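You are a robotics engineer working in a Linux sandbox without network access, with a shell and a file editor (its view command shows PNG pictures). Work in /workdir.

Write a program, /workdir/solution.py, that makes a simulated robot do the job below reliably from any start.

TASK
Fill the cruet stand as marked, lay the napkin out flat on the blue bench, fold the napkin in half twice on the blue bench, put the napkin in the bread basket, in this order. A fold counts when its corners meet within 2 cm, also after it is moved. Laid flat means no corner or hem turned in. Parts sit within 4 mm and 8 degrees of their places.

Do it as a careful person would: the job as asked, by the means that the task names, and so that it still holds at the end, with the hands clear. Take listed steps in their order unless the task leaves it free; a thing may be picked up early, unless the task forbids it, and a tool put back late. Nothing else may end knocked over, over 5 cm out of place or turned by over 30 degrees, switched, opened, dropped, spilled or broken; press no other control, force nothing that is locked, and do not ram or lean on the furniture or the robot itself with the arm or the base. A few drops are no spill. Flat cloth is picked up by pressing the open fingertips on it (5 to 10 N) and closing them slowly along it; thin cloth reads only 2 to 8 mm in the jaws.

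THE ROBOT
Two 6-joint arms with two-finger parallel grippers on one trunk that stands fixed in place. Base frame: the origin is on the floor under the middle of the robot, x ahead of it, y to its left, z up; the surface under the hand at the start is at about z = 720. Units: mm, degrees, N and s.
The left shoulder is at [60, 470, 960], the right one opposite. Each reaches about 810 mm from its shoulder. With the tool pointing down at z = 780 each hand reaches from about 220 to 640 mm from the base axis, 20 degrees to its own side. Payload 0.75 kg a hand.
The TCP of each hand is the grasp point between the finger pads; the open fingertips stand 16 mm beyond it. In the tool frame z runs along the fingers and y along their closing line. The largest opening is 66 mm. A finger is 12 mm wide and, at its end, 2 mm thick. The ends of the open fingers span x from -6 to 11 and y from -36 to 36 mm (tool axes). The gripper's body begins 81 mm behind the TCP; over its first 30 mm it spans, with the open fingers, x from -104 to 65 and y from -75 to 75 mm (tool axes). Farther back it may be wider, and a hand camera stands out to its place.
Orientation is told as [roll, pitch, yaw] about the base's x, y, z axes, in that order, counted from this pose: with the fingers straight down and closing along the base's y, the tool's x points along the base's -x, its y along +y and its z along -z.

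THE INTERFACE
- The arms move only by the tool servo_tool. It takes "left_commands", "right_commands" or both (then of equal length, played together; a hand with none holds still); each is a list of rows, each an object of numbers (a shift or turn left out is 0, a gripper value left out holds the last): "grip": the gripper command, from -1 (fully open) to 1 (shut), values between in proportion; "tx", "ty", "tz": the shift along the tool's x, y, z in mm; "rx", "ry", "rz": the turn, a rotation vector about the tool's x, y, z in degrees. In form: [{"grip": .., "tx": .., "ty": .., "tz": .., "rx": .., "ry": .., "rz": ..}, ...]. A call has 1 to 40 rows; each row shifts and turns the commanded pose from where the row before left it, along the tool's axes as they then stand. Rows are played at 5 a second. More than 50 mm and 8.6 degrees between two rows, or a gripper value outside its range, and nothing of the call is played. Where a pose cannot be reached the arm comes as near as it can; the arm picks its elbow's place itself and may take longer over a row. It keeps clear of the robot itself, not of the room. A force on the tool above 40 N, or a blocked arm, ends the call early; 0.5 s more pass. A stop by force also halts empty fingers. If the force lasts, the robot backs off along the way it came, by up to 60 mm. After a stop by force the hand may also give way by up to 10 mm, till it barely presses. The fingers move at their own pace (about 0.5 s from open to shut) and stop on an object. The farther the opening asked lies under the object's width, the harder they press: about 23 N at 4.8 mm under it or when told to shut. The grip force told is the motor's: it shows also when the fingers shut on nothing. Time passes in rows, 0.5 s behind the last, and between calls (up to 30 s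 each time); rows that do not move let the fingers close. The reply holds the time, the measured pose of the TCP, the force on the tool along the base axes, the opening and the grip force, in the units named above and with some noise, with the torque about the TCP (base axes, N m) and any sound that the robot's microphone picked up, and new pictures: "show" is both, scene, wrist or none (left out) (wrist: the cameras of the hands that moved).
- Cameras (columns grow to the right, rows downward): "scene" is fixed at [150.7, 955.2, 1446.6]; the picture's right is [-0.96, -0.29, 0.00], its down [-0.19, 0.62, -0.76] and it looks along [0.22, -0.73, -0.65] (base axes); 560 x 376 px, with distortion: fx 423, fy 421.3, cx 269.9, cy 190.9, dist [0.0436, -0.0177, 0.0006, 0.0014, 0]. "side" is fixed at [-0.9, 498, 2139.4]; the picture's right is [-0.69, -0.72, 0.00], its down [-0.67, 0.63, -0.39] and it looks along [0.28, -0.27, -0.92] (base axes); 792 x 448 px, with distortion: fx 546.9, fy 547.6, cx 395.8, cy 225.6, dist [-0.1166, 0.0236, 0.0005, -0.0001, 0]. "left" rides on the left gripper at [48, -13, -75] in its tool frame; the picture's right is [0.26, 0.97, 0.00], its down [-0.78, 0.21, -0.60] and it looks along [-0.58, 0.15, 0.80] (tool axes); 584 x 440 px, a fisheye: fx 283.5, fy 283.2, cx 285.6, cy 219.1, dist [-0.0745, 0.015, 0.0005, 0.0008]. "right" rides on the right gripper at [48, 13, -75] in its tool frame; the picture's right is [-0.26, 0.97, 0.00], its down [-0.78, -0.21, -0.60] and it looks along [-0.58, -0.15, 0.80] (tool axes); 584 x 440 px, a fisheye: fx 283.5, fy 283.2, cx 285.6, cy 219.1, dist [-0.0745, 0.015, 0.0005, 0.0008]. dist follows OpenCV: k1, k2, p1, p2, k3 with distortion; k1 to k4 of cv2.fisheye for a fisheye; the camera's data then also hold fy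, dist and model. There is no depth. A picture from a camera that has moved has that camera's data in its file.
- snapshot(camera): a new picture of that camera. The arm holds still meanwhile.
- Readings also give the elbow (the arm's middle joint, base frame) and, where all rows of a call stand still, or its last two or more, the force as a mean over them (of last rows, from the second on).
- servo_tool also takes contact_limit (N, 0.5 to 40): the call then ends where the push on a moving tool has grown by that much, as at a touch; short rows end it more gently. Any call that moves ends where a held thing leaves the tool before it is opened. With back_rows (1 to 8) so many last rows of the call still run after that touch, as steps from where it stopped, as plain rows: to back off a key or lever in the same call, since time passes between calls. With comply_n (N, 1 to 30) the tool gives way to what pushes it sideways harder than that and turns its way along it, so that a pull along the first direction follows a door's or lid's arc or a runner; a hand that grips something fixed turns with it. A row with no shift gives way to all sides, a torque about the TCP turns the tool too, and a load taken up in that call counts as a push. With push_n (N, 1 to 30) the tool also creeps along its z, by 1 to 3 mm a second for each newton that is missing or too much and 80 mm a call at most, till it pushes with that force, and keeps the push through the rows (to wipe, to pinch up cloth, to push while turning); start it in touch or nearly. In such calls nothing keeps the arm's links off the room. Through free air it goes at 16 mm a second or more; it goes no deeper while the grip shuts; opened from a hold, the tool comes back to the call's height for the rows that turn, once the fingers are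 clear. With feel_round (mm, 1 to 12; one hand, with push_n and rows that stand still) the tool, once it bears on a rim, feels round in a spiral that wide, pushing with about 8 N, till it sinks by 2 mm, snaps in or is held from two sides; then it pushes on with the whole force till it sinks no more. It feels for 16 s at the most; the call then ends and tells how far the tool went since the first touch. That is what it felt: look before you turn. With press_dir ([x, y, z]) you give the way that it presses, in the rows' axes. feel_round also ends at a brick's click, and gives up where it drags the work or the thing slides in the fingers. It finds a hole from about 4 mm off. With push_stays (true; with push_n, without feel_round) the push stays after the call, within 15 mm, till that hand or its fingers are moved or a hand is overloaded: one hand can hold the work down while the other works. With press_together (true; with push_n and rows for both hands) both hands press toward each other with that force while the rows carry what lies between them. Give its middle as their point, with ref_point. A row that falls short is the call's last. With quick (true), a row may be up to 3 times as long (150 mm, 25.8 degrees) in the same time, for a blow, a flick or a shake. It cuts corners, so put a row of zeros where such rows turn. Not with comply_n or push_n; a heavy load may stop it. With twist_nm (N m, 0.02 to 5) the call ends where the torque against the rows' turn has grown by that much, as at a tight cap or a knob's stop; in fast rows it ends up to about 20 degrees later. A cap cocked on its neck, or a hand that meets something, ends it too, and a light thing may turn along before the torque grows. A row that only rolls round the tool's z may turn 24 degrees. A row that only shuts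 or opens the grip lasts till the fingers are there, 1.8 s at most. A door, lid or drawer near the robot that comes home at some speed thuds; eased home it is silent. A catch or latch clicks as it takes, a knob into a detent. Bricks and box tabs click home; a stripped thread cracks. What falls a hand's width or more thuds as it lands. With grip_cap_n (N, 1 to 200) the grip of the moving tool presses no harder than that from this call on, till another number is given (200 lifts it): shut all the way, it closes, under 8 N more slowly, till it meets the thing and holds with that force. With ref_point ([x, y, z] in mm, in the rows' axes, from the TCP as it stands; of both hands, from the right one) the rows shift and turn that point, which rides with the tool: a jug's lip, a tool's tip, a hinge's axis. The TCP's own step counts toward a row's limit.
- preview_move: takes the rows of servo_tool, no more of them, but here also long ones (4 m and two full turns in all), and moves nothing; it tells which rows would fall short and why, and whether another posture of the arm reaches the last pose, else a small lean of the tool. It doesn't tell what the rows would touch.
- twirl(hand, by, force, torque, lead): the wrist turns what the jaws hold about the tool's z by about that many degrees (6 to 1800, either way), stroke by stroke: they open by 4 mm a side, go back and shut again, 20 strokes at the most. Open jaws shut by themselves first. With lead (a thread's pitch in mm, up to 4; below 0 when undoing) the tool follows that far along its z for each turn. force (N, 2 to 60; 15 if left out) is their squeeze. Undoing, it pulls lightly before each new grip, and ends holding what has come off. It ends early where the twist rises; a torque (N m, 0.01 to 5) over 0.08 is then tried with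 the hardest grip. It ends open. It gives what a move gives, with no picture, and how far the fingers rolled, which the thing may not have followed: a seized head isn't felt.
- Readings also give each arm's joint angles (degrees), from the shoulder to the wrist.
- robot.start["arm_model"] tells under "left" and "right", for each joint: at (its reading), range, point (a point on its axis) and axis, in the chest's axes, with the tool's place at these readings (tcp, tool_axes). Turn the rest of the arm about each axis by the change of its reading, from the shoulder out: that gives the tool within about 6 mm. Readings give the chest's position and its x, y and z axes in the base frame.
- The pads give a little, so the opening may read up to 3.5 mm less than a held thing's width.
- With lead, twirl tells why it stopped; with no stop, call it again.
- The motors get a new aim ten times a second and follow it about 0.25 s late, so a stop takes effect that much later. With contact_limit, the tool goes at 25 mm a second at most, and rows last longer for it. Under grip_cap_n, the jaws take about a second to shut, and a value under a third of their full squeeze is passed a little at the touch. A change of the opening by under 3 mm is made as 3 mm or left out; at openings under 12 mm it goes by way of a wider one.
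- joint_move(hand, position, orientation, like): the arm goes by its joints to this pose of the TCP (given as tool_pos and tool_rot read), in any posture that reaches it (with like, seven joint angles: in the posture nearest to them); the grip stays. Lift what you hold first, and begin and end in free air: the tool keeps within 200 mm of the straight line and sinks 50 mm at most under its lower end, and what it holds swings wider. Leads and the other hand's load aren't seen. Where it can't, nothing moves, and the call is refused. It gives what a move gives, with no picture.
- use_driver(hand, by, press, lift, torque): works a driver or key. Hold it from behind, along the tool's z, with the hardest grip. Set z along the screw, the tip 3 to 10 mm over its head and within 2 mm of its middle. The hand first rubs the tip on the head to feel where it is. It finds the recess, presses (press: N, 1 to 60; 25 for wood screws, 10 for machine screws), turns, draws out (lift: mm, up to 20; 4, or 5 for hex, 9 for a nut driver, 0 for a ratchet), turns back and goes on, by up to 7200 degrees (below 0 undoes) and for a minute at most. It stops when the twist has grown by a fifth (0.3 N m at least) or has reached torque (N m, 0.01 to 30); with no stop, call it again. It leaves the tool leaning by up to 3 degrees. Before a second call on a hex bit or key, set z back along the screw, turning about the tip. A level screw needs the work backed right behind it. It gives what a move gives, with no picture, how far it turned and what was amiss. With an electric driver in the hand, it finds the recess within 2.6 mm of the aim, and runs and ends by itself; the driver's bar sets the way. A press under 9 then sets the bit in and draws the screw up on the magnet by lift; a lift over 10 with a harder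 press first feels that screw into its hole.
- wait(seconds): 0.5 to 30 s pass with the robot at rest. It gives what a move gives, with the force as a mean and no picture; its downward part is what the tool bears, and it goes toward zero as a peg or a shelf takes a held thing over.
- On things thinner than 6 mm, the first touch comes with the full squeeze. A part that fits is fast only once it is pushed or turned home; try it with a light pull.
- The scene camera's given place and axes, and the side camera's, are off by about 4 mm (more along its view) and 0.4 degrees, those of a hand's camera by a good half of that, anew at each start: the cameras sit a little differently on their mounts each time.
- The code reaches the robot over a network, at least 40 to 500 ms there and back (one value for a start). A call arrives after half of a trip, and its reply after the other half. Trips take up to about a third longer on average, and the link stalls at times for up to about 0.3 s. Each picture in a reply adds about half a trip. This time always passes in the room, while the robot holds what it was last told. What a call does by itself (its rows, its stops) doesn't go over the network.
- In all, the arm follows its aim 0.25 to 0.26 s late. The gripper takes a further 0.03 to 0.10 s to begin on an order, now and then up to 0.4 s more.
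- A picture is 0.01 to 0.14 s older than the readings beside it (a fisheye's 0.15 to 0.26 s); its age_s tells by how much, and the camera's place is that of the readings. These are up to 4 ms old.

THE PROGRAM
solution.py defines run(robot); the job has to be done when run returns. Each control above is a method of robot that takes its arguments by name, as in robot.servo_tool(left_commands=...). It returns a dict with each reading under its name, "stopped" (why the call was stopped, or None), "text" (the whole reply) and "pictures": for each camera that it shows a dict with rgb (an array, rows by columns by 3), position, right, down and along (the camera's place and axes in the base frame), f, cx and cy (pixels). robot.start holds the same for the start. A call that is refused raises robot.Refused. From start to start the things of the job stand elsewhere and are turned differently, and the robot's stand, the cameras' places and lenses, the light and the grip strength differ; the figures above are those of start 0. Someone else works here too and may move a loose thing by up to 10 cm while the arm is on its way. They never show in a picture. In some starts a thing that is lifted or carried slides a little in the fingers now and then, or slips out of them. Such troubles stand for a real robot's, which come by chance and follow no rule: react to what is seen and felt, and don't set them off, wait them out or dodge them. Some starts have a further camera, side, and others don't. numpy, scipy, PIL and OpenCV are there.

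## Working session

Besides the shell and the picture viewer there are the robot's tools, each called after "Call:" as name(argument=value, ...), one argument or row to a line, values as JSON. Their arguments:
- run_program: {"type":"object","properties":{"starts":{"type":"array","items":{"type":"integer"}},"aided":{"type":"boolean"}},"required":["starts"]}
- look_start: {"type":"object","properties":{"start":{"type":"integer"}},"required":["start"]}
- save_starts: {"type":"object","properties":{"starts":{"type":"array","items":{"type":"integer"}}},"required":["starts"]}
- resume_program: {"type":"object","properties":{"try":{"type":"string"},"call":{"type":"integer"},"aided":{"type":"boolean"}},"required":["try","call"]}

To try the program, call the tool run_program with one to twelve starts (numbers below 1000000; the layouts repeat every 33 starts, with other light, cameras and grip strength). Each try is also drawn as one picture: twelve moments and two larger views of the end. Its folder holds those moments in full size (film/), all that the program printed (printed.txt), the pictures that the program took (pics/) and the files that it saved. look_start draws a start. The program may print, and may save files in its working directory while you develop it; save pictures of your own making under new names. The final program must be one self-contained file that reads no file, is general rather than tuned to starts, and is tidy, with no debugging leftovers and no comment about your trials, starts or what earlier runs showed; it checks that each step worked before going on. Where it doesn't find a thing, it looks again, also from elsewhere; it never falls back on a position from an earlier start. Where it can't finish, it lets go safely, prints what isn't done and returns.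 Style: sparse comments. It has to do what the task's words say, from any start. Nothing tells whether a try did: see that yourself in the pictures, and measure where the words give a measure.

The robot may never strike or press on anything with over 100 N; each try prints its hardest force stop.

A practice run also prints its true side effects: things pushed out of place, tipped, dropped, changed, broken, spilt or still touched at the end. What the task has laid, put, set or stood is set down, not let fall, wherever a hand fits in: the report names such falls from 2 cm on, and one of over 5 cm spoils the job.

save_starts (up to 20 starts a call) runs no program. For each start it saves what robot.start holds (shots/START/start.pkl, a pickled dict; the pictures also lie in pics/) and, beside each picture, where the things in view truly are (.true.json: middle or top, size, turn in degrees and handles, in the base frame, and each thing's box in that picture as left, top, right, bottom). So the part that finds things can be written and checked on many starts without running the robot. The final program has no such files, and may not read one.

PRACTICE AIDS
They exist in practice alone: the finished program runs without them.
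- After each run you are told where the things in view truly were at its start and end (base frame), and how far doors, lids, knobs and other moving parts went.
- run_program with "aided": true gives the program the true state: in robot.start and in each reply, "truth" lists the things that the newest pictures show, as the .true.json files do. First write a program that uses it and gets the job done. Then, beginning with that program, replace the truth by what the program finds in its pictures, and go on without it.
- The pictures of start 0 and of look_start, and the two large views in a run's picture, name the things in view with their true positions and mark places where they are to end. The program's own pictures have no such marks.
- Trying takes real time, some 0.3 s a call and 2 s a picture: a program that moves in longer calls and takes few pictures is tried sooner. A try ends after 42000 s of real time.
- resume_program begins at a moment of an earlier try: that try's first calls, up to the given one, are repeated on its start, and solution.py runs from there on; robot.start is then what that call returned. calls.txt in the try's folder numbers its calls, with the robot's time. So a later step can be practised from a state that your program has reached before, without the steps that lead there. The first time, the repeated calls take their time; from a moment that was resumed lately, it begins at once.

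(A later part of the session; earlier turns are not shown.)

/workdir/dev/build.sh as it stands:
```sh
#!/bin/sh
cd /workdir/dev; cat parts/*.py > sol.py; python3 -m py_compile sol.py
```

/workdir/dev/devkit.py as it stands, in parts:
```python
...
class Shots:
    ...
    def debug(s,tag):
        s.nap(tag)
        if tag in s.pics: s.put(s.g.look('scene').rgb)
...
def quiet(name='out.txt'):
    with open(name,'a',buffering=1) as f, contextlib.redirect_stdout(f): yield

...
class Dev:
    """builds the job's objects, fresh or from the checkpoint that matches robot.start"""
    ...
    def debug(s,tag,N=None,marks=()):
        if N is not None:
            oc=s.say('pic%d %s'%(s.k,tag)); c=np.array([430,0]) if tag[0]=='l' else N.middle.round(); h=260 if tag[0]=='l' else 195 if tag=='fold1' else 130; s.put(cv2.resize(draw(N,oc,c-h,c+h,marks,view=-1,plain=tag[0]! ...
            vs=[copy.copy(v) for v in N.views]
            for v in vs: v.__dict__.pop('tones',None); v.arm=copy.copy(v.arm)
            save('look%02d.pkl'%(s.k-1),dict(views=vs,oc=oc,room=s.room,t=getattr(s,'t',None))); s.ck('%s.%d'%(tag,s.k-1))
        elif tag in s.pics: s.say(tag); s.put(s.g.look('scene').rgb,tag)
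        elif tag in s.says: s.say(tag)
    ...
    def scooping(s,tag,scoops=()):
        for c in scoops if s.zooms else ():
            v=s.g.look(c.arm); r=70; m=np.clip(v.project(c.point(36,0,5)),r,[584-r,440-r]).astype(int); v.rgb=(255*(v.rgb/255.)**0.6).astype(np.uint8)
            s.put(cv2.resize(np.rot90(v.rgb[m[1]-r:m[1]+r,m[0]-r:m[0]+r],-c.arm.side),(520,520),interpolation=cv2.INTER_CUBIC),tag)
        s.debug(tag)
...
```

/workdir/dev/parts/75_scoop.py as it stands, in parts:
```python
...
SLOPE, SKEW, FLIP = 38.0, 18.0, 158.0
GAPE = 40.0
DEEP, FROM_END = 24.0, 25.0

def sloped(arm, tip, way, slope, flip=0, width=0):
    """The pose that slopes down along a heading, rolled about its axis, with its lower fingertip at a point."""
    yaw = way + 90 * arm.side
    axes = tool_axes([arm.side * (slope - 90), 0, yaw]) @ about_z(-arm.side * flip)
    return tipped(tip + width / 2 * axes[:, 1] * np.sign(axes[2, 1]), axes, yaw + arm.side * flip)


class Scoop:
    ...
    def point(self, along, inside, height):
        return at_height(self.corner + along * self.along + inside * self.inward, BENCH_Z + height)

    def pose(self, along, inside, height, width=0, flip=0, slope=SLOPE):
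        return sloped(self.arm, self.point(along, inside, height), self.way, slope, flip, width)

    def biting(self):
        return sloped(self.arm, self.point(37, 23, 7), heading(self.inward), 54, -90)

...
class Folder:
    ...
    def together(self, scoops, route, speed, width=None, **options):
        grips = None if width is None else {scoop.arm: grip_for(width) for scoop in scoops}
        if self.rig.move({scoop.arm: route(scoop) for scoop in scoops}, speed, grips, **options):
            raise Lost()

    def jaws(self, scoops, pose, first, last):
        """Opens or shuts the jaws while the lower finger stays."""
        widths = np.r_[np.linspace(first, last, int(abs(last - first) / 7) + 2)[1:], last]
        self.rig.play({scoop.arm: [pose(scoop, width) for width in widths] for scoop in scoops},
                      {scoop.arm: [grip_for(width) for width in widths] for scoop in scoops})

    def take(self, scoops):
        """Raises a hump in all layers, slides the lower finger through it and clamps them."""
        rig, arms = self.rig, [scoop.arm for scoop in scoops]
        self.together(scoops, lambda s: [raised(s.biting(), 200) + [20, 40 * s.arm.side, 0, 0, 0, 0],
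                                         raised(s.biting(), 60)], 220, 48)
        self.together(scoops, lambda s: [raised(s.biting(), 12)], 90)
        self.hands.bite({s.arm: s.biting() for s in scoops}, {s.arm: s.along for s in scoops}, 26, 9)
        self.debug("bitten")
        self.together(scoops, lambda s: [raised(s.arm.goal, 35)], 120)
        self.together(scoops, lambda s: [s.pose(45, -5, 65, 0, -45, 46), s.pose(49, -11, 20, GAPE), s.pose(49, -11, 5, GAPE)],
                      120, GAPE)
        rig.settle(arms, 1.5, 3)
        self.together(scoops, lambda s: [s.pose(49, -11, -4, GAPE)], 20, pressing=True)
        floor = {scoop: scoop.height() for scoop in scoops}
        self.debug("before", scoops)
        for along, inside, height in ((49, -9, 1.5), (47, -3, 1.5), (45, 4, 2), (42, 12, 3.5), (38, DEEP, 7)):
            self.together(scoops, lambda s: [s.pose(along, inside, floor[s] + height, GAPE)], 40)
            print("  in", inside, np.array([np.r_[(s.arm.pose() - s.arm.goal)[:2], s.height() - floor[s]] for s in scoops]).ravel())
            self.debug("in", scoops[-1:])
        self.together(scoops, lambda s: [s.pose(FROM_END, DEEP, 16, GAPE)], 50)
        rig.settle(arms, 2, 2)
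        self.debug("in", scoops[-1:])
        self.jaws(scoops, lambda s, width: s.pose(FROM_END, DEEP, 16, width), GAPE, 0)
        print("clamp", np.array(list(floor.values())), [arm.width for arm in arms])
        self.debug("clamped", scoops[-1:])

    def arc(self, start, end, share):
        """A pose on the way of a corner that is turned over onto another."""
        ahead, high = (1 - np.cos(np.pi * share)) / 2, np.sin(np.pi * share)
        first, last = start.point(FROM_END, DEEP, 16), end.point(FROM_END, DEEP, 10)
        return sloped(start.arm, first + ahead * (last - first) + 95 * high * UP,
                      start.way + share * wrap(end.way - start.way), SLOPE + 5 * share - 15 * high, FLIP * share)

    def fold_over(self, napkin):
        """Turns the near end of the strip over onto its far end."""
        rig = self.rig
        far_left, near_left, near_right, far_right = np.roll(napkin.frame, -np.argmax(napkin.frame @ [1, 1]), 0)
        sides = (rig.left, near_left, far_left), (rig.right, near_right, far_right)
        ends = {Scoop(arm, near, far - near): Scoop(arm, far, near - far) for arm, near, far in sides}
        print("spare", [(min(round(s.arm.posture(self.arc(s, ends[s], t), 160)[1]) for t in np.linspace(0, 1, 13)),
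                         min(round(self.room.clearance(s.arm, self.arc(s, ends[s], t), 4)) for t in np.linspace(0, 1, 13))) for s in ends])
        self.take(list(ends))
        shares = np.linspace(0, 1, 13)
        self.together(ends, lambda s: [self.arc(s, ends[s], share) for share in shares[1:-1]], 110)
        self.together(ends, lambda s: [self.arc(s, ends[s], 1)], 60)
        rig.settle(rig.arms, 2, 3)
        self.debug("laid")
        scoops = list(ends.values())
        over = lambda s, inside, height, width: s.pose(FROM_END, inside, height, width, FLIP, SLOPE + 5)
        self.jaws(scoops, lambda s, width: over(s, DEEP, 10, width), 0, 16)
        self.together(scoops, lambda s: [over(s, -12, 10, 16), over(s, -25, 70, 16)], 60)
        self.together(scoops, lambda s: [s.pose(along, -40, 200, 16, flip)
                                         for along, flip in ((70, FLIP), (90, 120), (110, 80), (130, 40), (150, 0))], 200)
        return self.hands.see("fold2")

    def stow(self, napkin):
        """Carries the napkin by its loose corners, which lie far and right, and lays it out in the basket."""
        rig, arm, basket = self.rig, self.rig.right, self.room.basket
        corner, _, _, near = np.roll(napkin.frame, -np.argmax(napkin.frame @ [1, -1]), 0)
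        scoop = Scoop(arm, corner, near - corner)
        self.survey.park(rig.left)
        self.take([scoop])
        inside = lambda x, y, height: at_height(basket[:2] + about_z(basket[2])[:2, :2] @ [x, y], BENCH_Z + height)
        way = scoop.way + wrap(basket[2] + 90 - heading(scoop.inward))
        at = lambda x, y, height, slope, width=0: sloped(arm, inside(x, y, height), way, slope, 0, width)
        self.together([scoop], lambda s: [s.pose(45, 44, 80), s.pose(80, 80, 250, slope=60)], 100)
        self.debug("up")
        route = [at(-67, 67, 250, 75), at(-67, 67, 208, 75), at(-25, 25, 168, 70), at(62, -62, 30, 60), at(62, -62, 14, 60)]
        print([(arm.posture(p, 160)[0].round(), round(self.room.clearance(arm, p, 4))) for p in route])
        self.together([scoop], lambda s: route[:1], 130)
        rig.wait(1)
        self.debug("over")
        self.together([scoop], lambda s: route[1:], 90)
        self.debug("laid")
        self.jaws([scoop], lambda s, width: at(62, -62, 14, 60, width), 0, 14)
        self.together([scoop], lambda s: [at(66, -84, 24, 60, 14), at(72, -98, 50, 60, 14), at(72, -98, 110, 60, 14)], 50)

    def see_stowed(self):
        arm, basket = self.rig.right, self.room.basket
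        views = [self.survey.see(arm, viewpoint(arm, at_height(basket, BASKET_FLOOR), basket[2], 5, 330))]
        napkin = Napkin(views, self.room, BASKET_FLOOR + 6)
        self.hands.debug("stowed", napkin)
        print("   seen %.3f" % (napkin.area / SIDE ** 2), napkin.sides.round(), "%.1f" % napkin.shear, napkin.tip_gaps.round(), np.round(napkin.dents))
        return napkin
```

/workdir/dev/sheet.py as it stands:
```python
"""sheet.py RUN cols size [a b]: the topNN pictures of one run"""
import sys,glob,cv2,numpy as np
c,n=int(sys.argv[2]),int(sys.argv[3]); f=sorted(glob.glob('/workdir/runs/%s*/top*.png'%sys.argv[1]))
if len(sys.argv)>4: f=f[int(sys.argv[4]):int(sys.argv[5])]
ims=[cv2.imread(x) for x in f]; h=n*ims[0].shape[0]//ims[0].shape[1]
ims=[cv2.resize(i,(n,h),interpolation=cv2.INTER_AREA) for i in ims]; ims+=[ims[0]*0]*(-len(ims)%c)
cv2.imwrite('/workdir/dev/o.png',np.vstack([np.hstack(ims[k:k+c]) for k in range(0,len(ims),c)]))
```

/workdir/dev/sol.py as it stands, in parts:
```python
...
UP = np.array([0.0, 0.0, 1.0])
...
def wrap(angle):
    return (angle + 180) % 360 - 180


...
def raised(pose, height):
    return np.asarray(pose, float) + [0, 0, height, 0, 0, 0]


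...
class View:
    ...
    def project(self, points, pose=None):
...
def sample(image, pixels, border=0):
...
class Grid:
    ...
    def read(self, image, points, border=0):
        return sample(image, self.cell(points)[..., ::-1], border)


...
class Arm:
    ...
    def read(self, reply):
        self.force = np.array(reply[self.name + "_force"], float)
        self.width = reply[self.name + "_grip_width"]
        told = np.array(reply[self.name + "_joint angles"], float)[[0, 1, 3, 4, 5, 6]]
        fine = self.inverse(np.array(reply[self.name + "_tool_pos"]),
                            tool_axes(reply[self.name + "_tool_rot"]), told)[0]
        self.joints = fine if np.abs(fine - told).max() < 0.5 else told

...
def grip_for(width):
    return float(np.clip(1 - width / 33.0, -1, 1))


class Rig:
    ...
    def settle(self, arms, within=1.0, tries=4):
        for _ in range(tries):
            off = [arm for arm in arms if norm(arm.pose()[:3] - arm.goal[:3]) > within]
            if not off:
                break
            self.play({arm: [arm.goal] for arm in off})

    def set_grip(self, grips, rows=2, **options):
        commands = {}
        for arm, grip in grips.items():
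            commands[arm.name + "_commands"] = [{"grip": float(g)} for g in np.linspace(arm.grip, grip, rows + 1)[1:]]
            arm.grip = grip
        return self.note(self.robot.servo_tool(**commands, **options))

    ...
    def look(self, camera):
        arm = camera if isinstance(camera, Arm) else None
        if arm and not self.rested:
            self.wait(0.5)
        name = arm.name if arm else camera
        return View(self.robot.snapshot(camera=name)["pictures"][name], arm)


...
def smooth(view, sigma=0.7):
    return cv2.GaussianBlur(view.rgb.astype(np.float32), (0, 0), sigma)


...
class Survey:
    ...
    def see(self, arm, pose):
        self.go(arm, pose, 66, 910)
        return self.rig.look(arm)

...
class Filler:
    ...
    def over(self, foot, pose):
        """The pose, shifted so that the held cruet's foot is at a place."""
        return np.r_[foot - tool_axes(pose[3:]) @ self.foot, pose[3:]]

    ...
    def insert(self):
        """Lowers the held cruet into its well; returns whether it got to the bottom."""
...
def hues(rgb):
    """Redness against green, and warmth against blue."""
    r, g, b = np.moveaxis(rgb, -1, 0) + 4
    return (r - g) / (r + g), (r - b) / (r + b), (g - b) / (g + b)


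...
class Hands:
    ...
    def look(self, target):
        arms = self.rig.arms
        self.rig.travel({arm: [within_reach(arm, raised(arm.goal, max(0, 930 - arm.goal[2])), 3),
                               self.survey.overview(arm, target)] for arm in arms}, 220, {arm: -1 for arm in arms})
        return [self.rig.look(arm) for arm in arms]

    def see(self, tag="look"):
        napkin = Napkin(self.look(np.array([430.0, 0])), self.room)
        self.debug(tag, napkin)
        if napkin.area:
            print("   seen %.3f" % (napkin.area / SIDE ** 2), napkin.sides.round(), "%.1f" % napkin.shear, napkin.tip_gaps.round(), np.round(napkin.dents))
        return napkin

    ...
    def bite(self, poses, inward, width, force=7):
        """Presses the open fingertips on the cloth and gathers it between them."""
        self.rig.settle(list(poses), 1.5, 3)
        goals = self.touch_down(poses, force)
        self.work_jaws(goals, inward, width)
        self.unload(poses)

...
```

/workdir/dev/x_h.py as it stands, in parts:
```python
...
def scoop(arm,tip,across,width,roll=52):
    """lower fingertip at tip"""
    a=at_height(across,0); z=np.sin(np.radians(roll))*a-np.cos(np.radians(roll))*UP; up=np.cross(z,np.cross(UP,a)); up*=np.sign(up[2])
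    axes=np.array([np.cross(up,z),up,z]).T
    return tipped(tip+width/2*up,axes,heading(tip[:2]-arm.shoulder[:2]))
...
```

View /workdir/dev/o.png

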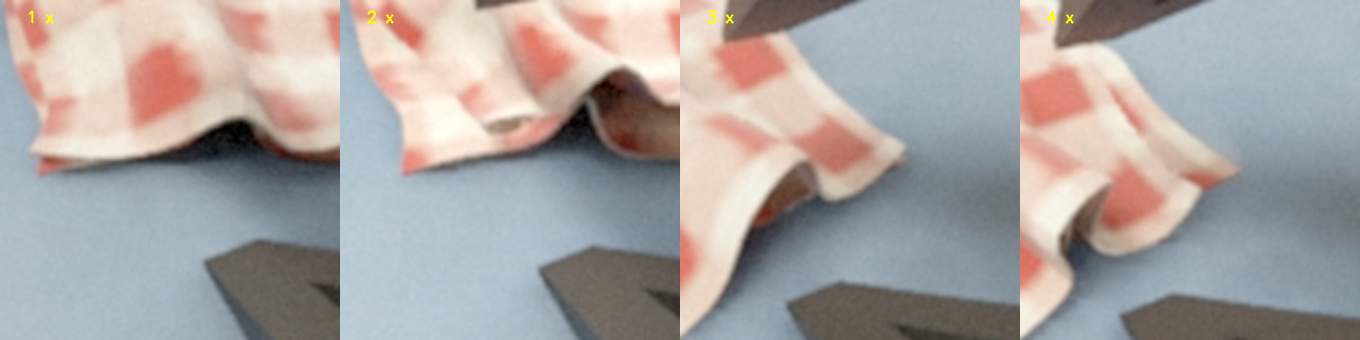

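```bash
cd /workdir/dev
python3 - <<'E'
s=open('parts/75_scoop.py').read()
old=s[s.index("    def take(self, scoops):"):s.index("    def fold_over")]
new='''    def take(self, scoops):
        """Raises a hump in all layers, slides the lower finger through it and clamps them."""
        rig, arms = self.rig, [scoop.arm for scoop in scoops]
        self.together(scoops, lambda s: [raised(s.biting(), 200) + [20, 40 * s.arm.side, 0, 0, 0, 0],
                                         raised(s.biting(), 60)], 220, 46)
        self.together(scoops, lambda s: [raised(s.biting(), 12)], 90)
        self.hands.bite({s.arm: s.biting() for s in scoops}, {s.arm: s.along for s in scoops}, 18, 9)
        self.debug("bitten")
        self.together(scoops, lambda s: [raised(s.arm.goal, 3)], 40)
        rig.set_grip({arm: grip_for(GAPE) for arm in arms}, 4)
        self.together(scoops, lambda s: [raised(s.arm.goal, 35), s.pose(45, -5, 65, 0, -45, 46), s.pose(48, -14, 20, GAPE),
                                         s.pose(48, -14, 5, GAPE)], 120)
        rig.settle(arms, 1.5, 3)
        self.together(scoops, lambda s: [s.pose(48, -14, -4, GAPE)], 20, pressing=True)
        floor = {scoop: scoop.height() for scoop in scoops}
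        self.debug("before", scoops)
        for along, inside, height in ((48, -12, 1), (47, -6, 0.5), (46, 0, 0.5), (45, 6, 0.5), (44, 13, 2), (42, DEEP, 6)):
            self.together(scoops, lambda s: [s.pose(along, inside, floor[s] + height, GAPE)], 40, pressing=True)
            print("  in", inside, np.array([np.r_[(s.arm.pose() - s.arm.goal)[:2], s.height() - floor[s]] for s in scoops]).ravel())
        self.together(scoops, lambda s: [s.pose(FROM_END, DEEP, 16, GAPE)], 50)
        rig.settle(arms, 2, 2)
        self.jaws(scoops, lambda s, width: s.pose(FROM_END, DEEP, 16, width), GAPE, 0)
        print("clamp", np.array(list(floor.values())), [arm.width for arm in arms])
        self.debug("clamped")
        self.together(scoops, lambda s: [s.pose(*LIFTED)], 70)
        print("under", [self.left_behind(scoop) for scoop in scoops])
        self.debug("lifted", scoops)

    def left_behind(self, scoop):
        """How much cloth still lies under a lifted corner."""
        view = self.rig.look(scoop.arm)
        points = [scoop.point(along, inside, 2) for along in range(12, 41, 2) for inside in range(10, 37, 2)]
        return np.mean(hues(sample(smooth(view, 1), view.project(points)))[1] > 0)

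    def arc(self, start, end, share):
        """A pose on the way of a corner that is turned over onto another."""
        ahead, high = (1 - np.cos(np.pi * share)) / 2, np.sin(np.pi * share)
        first, last = start.point(FROM_END, DEEP, 16), end.point(*LANDED)
        return sloped(start.arm, first + ahead * (last - first) + 95 * high * UP,
                      start.way + share * wrap(end.way - start.way), SLOPE + 5 * share - 15 * high, FLIP * share)

'''
s=s.replace(old,new).replace("DEEP, FROM_END = 24.0, 25.0","DEEP, FROM_END = 24.0, 32.0\nLIFTED, LANDED = (55, DEEP, 68), (33, 18, 10)").replace("self.point(37, 23, 7)","self.point(37, 23, 7)")
s=s.replace("shares[1:-1]","shares[3:-1]").replace("s.pose(FROM_END, inside, height, width, FLIP, SLOPE + 5)","s.pose(LANDED[0], inside, height, width, FLIP, SLOPE + 5)").replace("over(s, DEEP, 10, width)","over(s, *LANDED[1:], width)")
s=s.replace("[s.pose(45, 44, 80), s.pose(80, 80, 250, slope=60)]","[s.pose(60, 50, 120), s.pose(80, 80, 250, slope=60)]")
open('parts/75_scoop.py','w').write(s)
s=open('devkit.py').read()
s=s.replace("r=70; m=","r=70 if tag=='before' else 150; m=")
open('devkit.py','w').write(s)
E
./build.sh
cat > /workdir/solution.py <<'E'
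import sys; sys.path.insert(0,'/workdir/dev')
from devkit import *
def run(robot):
    D=Dev(robot); g,S,M,F,H,K=D.g,D.S,D.M,D.F,D.H,D.K
    D.says=('bitten','clamped','laid','up','over'); D.zooms=True
    with quiet(): N=H.see('fold1')
    N=K.fold_over(N); K.stow(N); K.see_stowed()
E
```

```text
(no output)
```

Call:
resume_program(
  try="057_start8",
  call=956,
  aided=true,
)

```text
start 8: the program ran to its end; ended at 1546 s after 98 calls; force stops 0; side effects: cs basket was pushed out of place; picture: runs/080_start8/film.png
truly, at the start (base frame, mm): cruet stand middle [321.0, 403.0, 798.0], turned -84.0 degrees; oil flask middle [387.0, 566.0, 783.0], turned 9.0 degrees; vinegar flask middle [448.0, 458.0, 783.0], turned -168.0 degrees; salt shaker middle [500.0, 372.0, 752.0], turned 114.0 degrees; pepper shaker middle [546.0, 271.0, 752.0], turned 164.0 degrees; toothpick pot middle [487.0, 537.0, 753.0], turned 34.0 degrees; napkin middle [419.0, 93.0, 740.0], its own corners [[357.0, 101.0, 721.0], [449.0, 6.0, 721.0], [428.0, 176.0, 748.0], [354.0, 200.0, 721.0]], 20% lying open; blue bench top [490.0, 110.0, 720.0], turned -90.0 degrees; bread basket top [405.0, -210.0, 726.0], turned -90.0 degrees; bread basket middle [405.0, -210.0, 735.0], turned -90.0 degrees
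truly, at the end (base frame, mm): cruet stand middle [320.0, 403.0, 798.0], turned -84.0 degrees; oil flask middle [343.0, 450.0, 791.0], turned -19.0 degrees; vinegar flask middle [351.0, 364.0, 791.0], turned -156.0 degrees; salt shaker middle [276.0, 455.0, 760.0], turned 82.0 degrees; pepper shaker middle [290.0, 345.0, 760.0], turned -162.0 degrees; toothpick pot middle [283.0, 399.0, 761.0], turned 58.0 degrees; napkin middle [387.0, -325.0, 738.0], its own corners [[488.0, -430.0, 729.0], [476.0, -432.0, 727.0], [460.0, -222.0, 725.0], [461.0, -239.0, 721.0]], 32% lying open; blue bench top [490.0, 110.0, 720.0], turned -90.0 degrees; bread basket top [407.0, -373.0, 726.0], turned -90.0 degrees; bread basket middle [407.0, -373.0, 735.0], turned -90.0 degrees
spare [(15, 11), (10, 11)]
1424 bitten [[282, -81, 1], [284, -81, 1], [582, -61, 4], [585, -61, 1]] 0.46 top 20 gaps [2, 4]
  in -12 [ 0.1  0.3  0.3 -0.4  0.6  0.2]
  in -6 [ 1.2 -0.7  0.3 -0.1  0.5  0.2]
  in 0 [ 2.7  2.5 -0.   3.1 -1.9  0.2]
  in 6 [ 4.4  6.3 -0.1  5.3 -3.6  0.3]
  in 13 [ 4.5  4.   0.1 -0.   0.9  1.9]
  in 24.0 [ 0.  -0.2  3.4 -0.1 -0.   5.4]
clamp [-3.3  0.7] [1.8, 2.1]
1450 clamped [[261, -79, 14], [267, -78, 26], [581, -61, 4], [584, -61, 1]] 0.48 top 35 gaps [13, 4]
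under [np.float64(0.0), np.float64(0.0)]
1467 laid [[579, -42, 27], [570, -57, 25], [580, -63, 4], [583, -63, 1]] 0.24 top 32 gaps [17, 31, 24, 33, 27, 4]
OFF left 1468.6 [538.7  86.6 746.3  44.8  15.9 187.1] [ 6.2  6.1 -0.4  0.1  0.1  1.2] 15 left joints allow a turn about the tool's z of: [320.0, -30.0] / right joints allow a turn about the tool's z of: [20.0, -320.0]
OFF right 1468.6 [ 549.   -54.6  746.3  -44.8   15.9 -178.4] [ 7.1 -7.7 -0.6 -0.1  0.2 -0.9] 10 left joints allow a turn about the tool's z of: [320.0, -30.0] / right joints allow a turn about the tool's z of: [20.0, -320.0]
1483 pic5 fold2 [[588, -54, 9], [575, -65, 4], [581, -62, 4], [583, -63, 1]] 0.25 top 19 gaps [17, 11, 6, 13, 8, 3]
   seen 0.251 [160. 168. 166. 170.] 1.2 [3. 8. 6. 3.] [6. 6.]
1499 bitten [[557, -60, 6], [557, -65, 2], [569, -65, 5], [572, -65, 1]] 0.24 top 23 gaps [6, 13, 12, 16, 15, 5]
  in -12 [ 1.   0.  -0.2]
  in -6 [ 2.5  0.2 -0.2]
  in 0 [3.  1.2 4.1]
  in 6 [ 1.4 -0.1  1.4]
  in 13 [0.1 0.9 1.6]
  in 24.0 [-0.3  0.6  5.7]
clamp [0.6] [2.3]
1520 clamped [[576, -47, 19], [565, -43, 10], [573, -56, 6], [574, -60, 1]] 0.24 top 23 gaps [14, 16, 15, 22, 21, 6]
under [np.float64(1.0)]
1526 up [[526, 11, 254], [514, 9, 246], [587, -55, 7], [584, -60, 1]] 0.15 top 261 gaps [14, 8]
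[(array([ 22., -11., 118.,  14.,  65.,  32.]), 199), (array([ 22.,  -8., 123.,  15.,  57.,  30.]), 174), (array([ 10.,  -0., 124.,  25.,  50.,   9.]), 136), (array([-10.,  32., 112.,  49.,  43., -34.]), 20), (array([-10.,  35., 112.,  51.,  42., -37.]), 11)]
1531 over [[368, -303, 253], [356, -308, 246], [463, -233, 23], [465, -246, 17]] 0.18 top 262 gaps [14, 14]
1536 laid [[499, -435, 21], [487, -435, 15], [466, -221, 5], [467, -238, 1]] 0.31 top 49 gaps [13, 17]
1544 pic8 stowed [[496, -428, 9], [484, -430, 7], [466, -221, 5], [467, -238, 1]] 0.32 top 46 gaps [12, 17]
   seen 0.303 [204. 247. 143. 171.] -23.5 [ 1. 22.  5.  0.] [17. 18.]
```

```bash
cd /workdir/dev; python3 sheet.py 080_start8 4 320 1 9
```

```text
(no output)
```

View /workdir/dev/o.png

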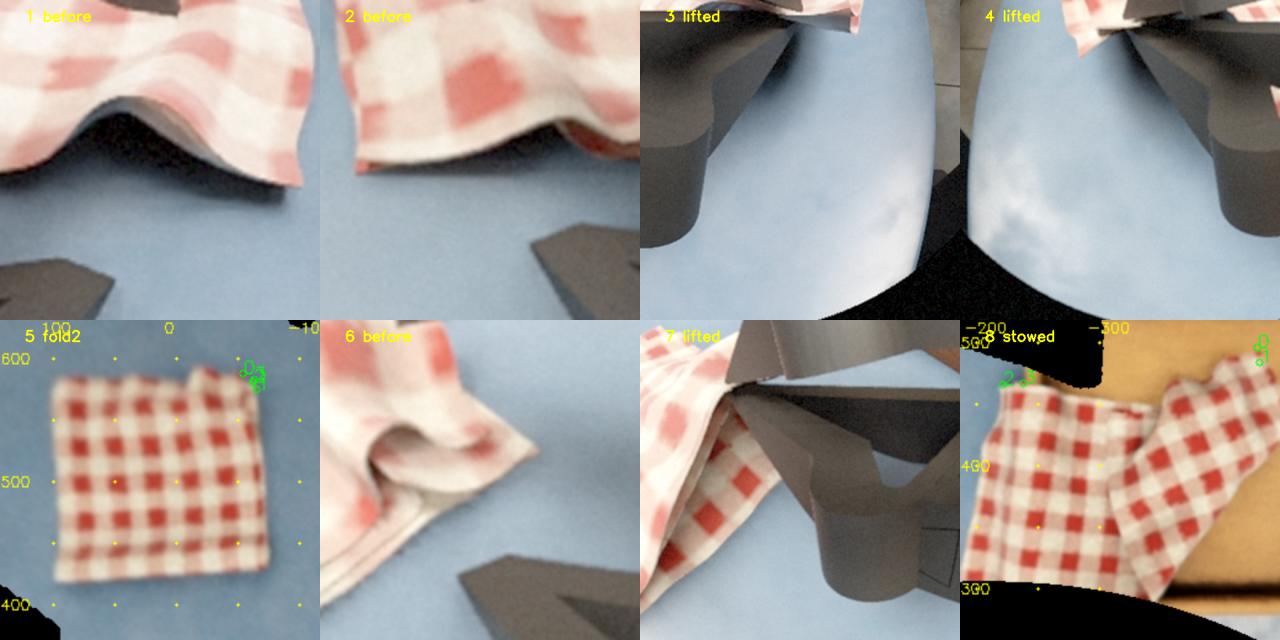

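```bash
cd /workdir; ls dev dev/parts; wc -l dev/parts/*.py; cat solution.py
```

```text
dev:
__pycache__
build.sh
cal.pkl
ck.py
common.py
devkit.py
f1.py
f2.py
f3.py
f4.py
f5.py
fric.pkl
g1.py
g2.py
g3.py
g4.py
g5.py
g6.py
g7.py
g8.py
grid.py
kin.py
last.sh
log.sh
o.png
o2.png
obs.pkl
old
parts
q1.py
s_left.png
s_right.png
s_scene.png
s_side.png
sh.py
sheet.py
show.py
sol.py
t0.py
trk.py
x_b.py
x_c.py
x_h.py
x_scan.py
x_stow.py
x_tunnel.py
z1.py
zoom.py

dev/parts:
10_base.py
20_stand.py
30_room.py
40_things.py
50_survey.py
52_mover.py
55_fill.py
60_napkin.py
70_cloth.py
75_scoop.py
   391 dev/parts/10_base.py
   253 dev/parts/20_stand.py
   157 dev/parts/30_room.py
   178 dev/parts/40_things.py
   160 dev/parts/50_survey.py
    83 dev/parts/52_mover.py
   309 dev/parts/55_fill.py
   165 dev/parts/60_napkin.py
   431 dev/parts/70_cloth.py
   146 dev/parts/75_scoop.py
  2273 total
import sys; sys.path.insert(0,'/workdir/dev')
from devkit import *
def run(robot):
    D=Dev(robot); g,S,M,F,H,K=D.g,D.S,D.M,D.F,D.H,D.K
    D.says=('bitten','clamped','laid','up','over'); D.zooms=True
    with quiet(): N=H.see('fold1')
    N=K.fold_over(N); K.stow(N); K.see_stowed()
```

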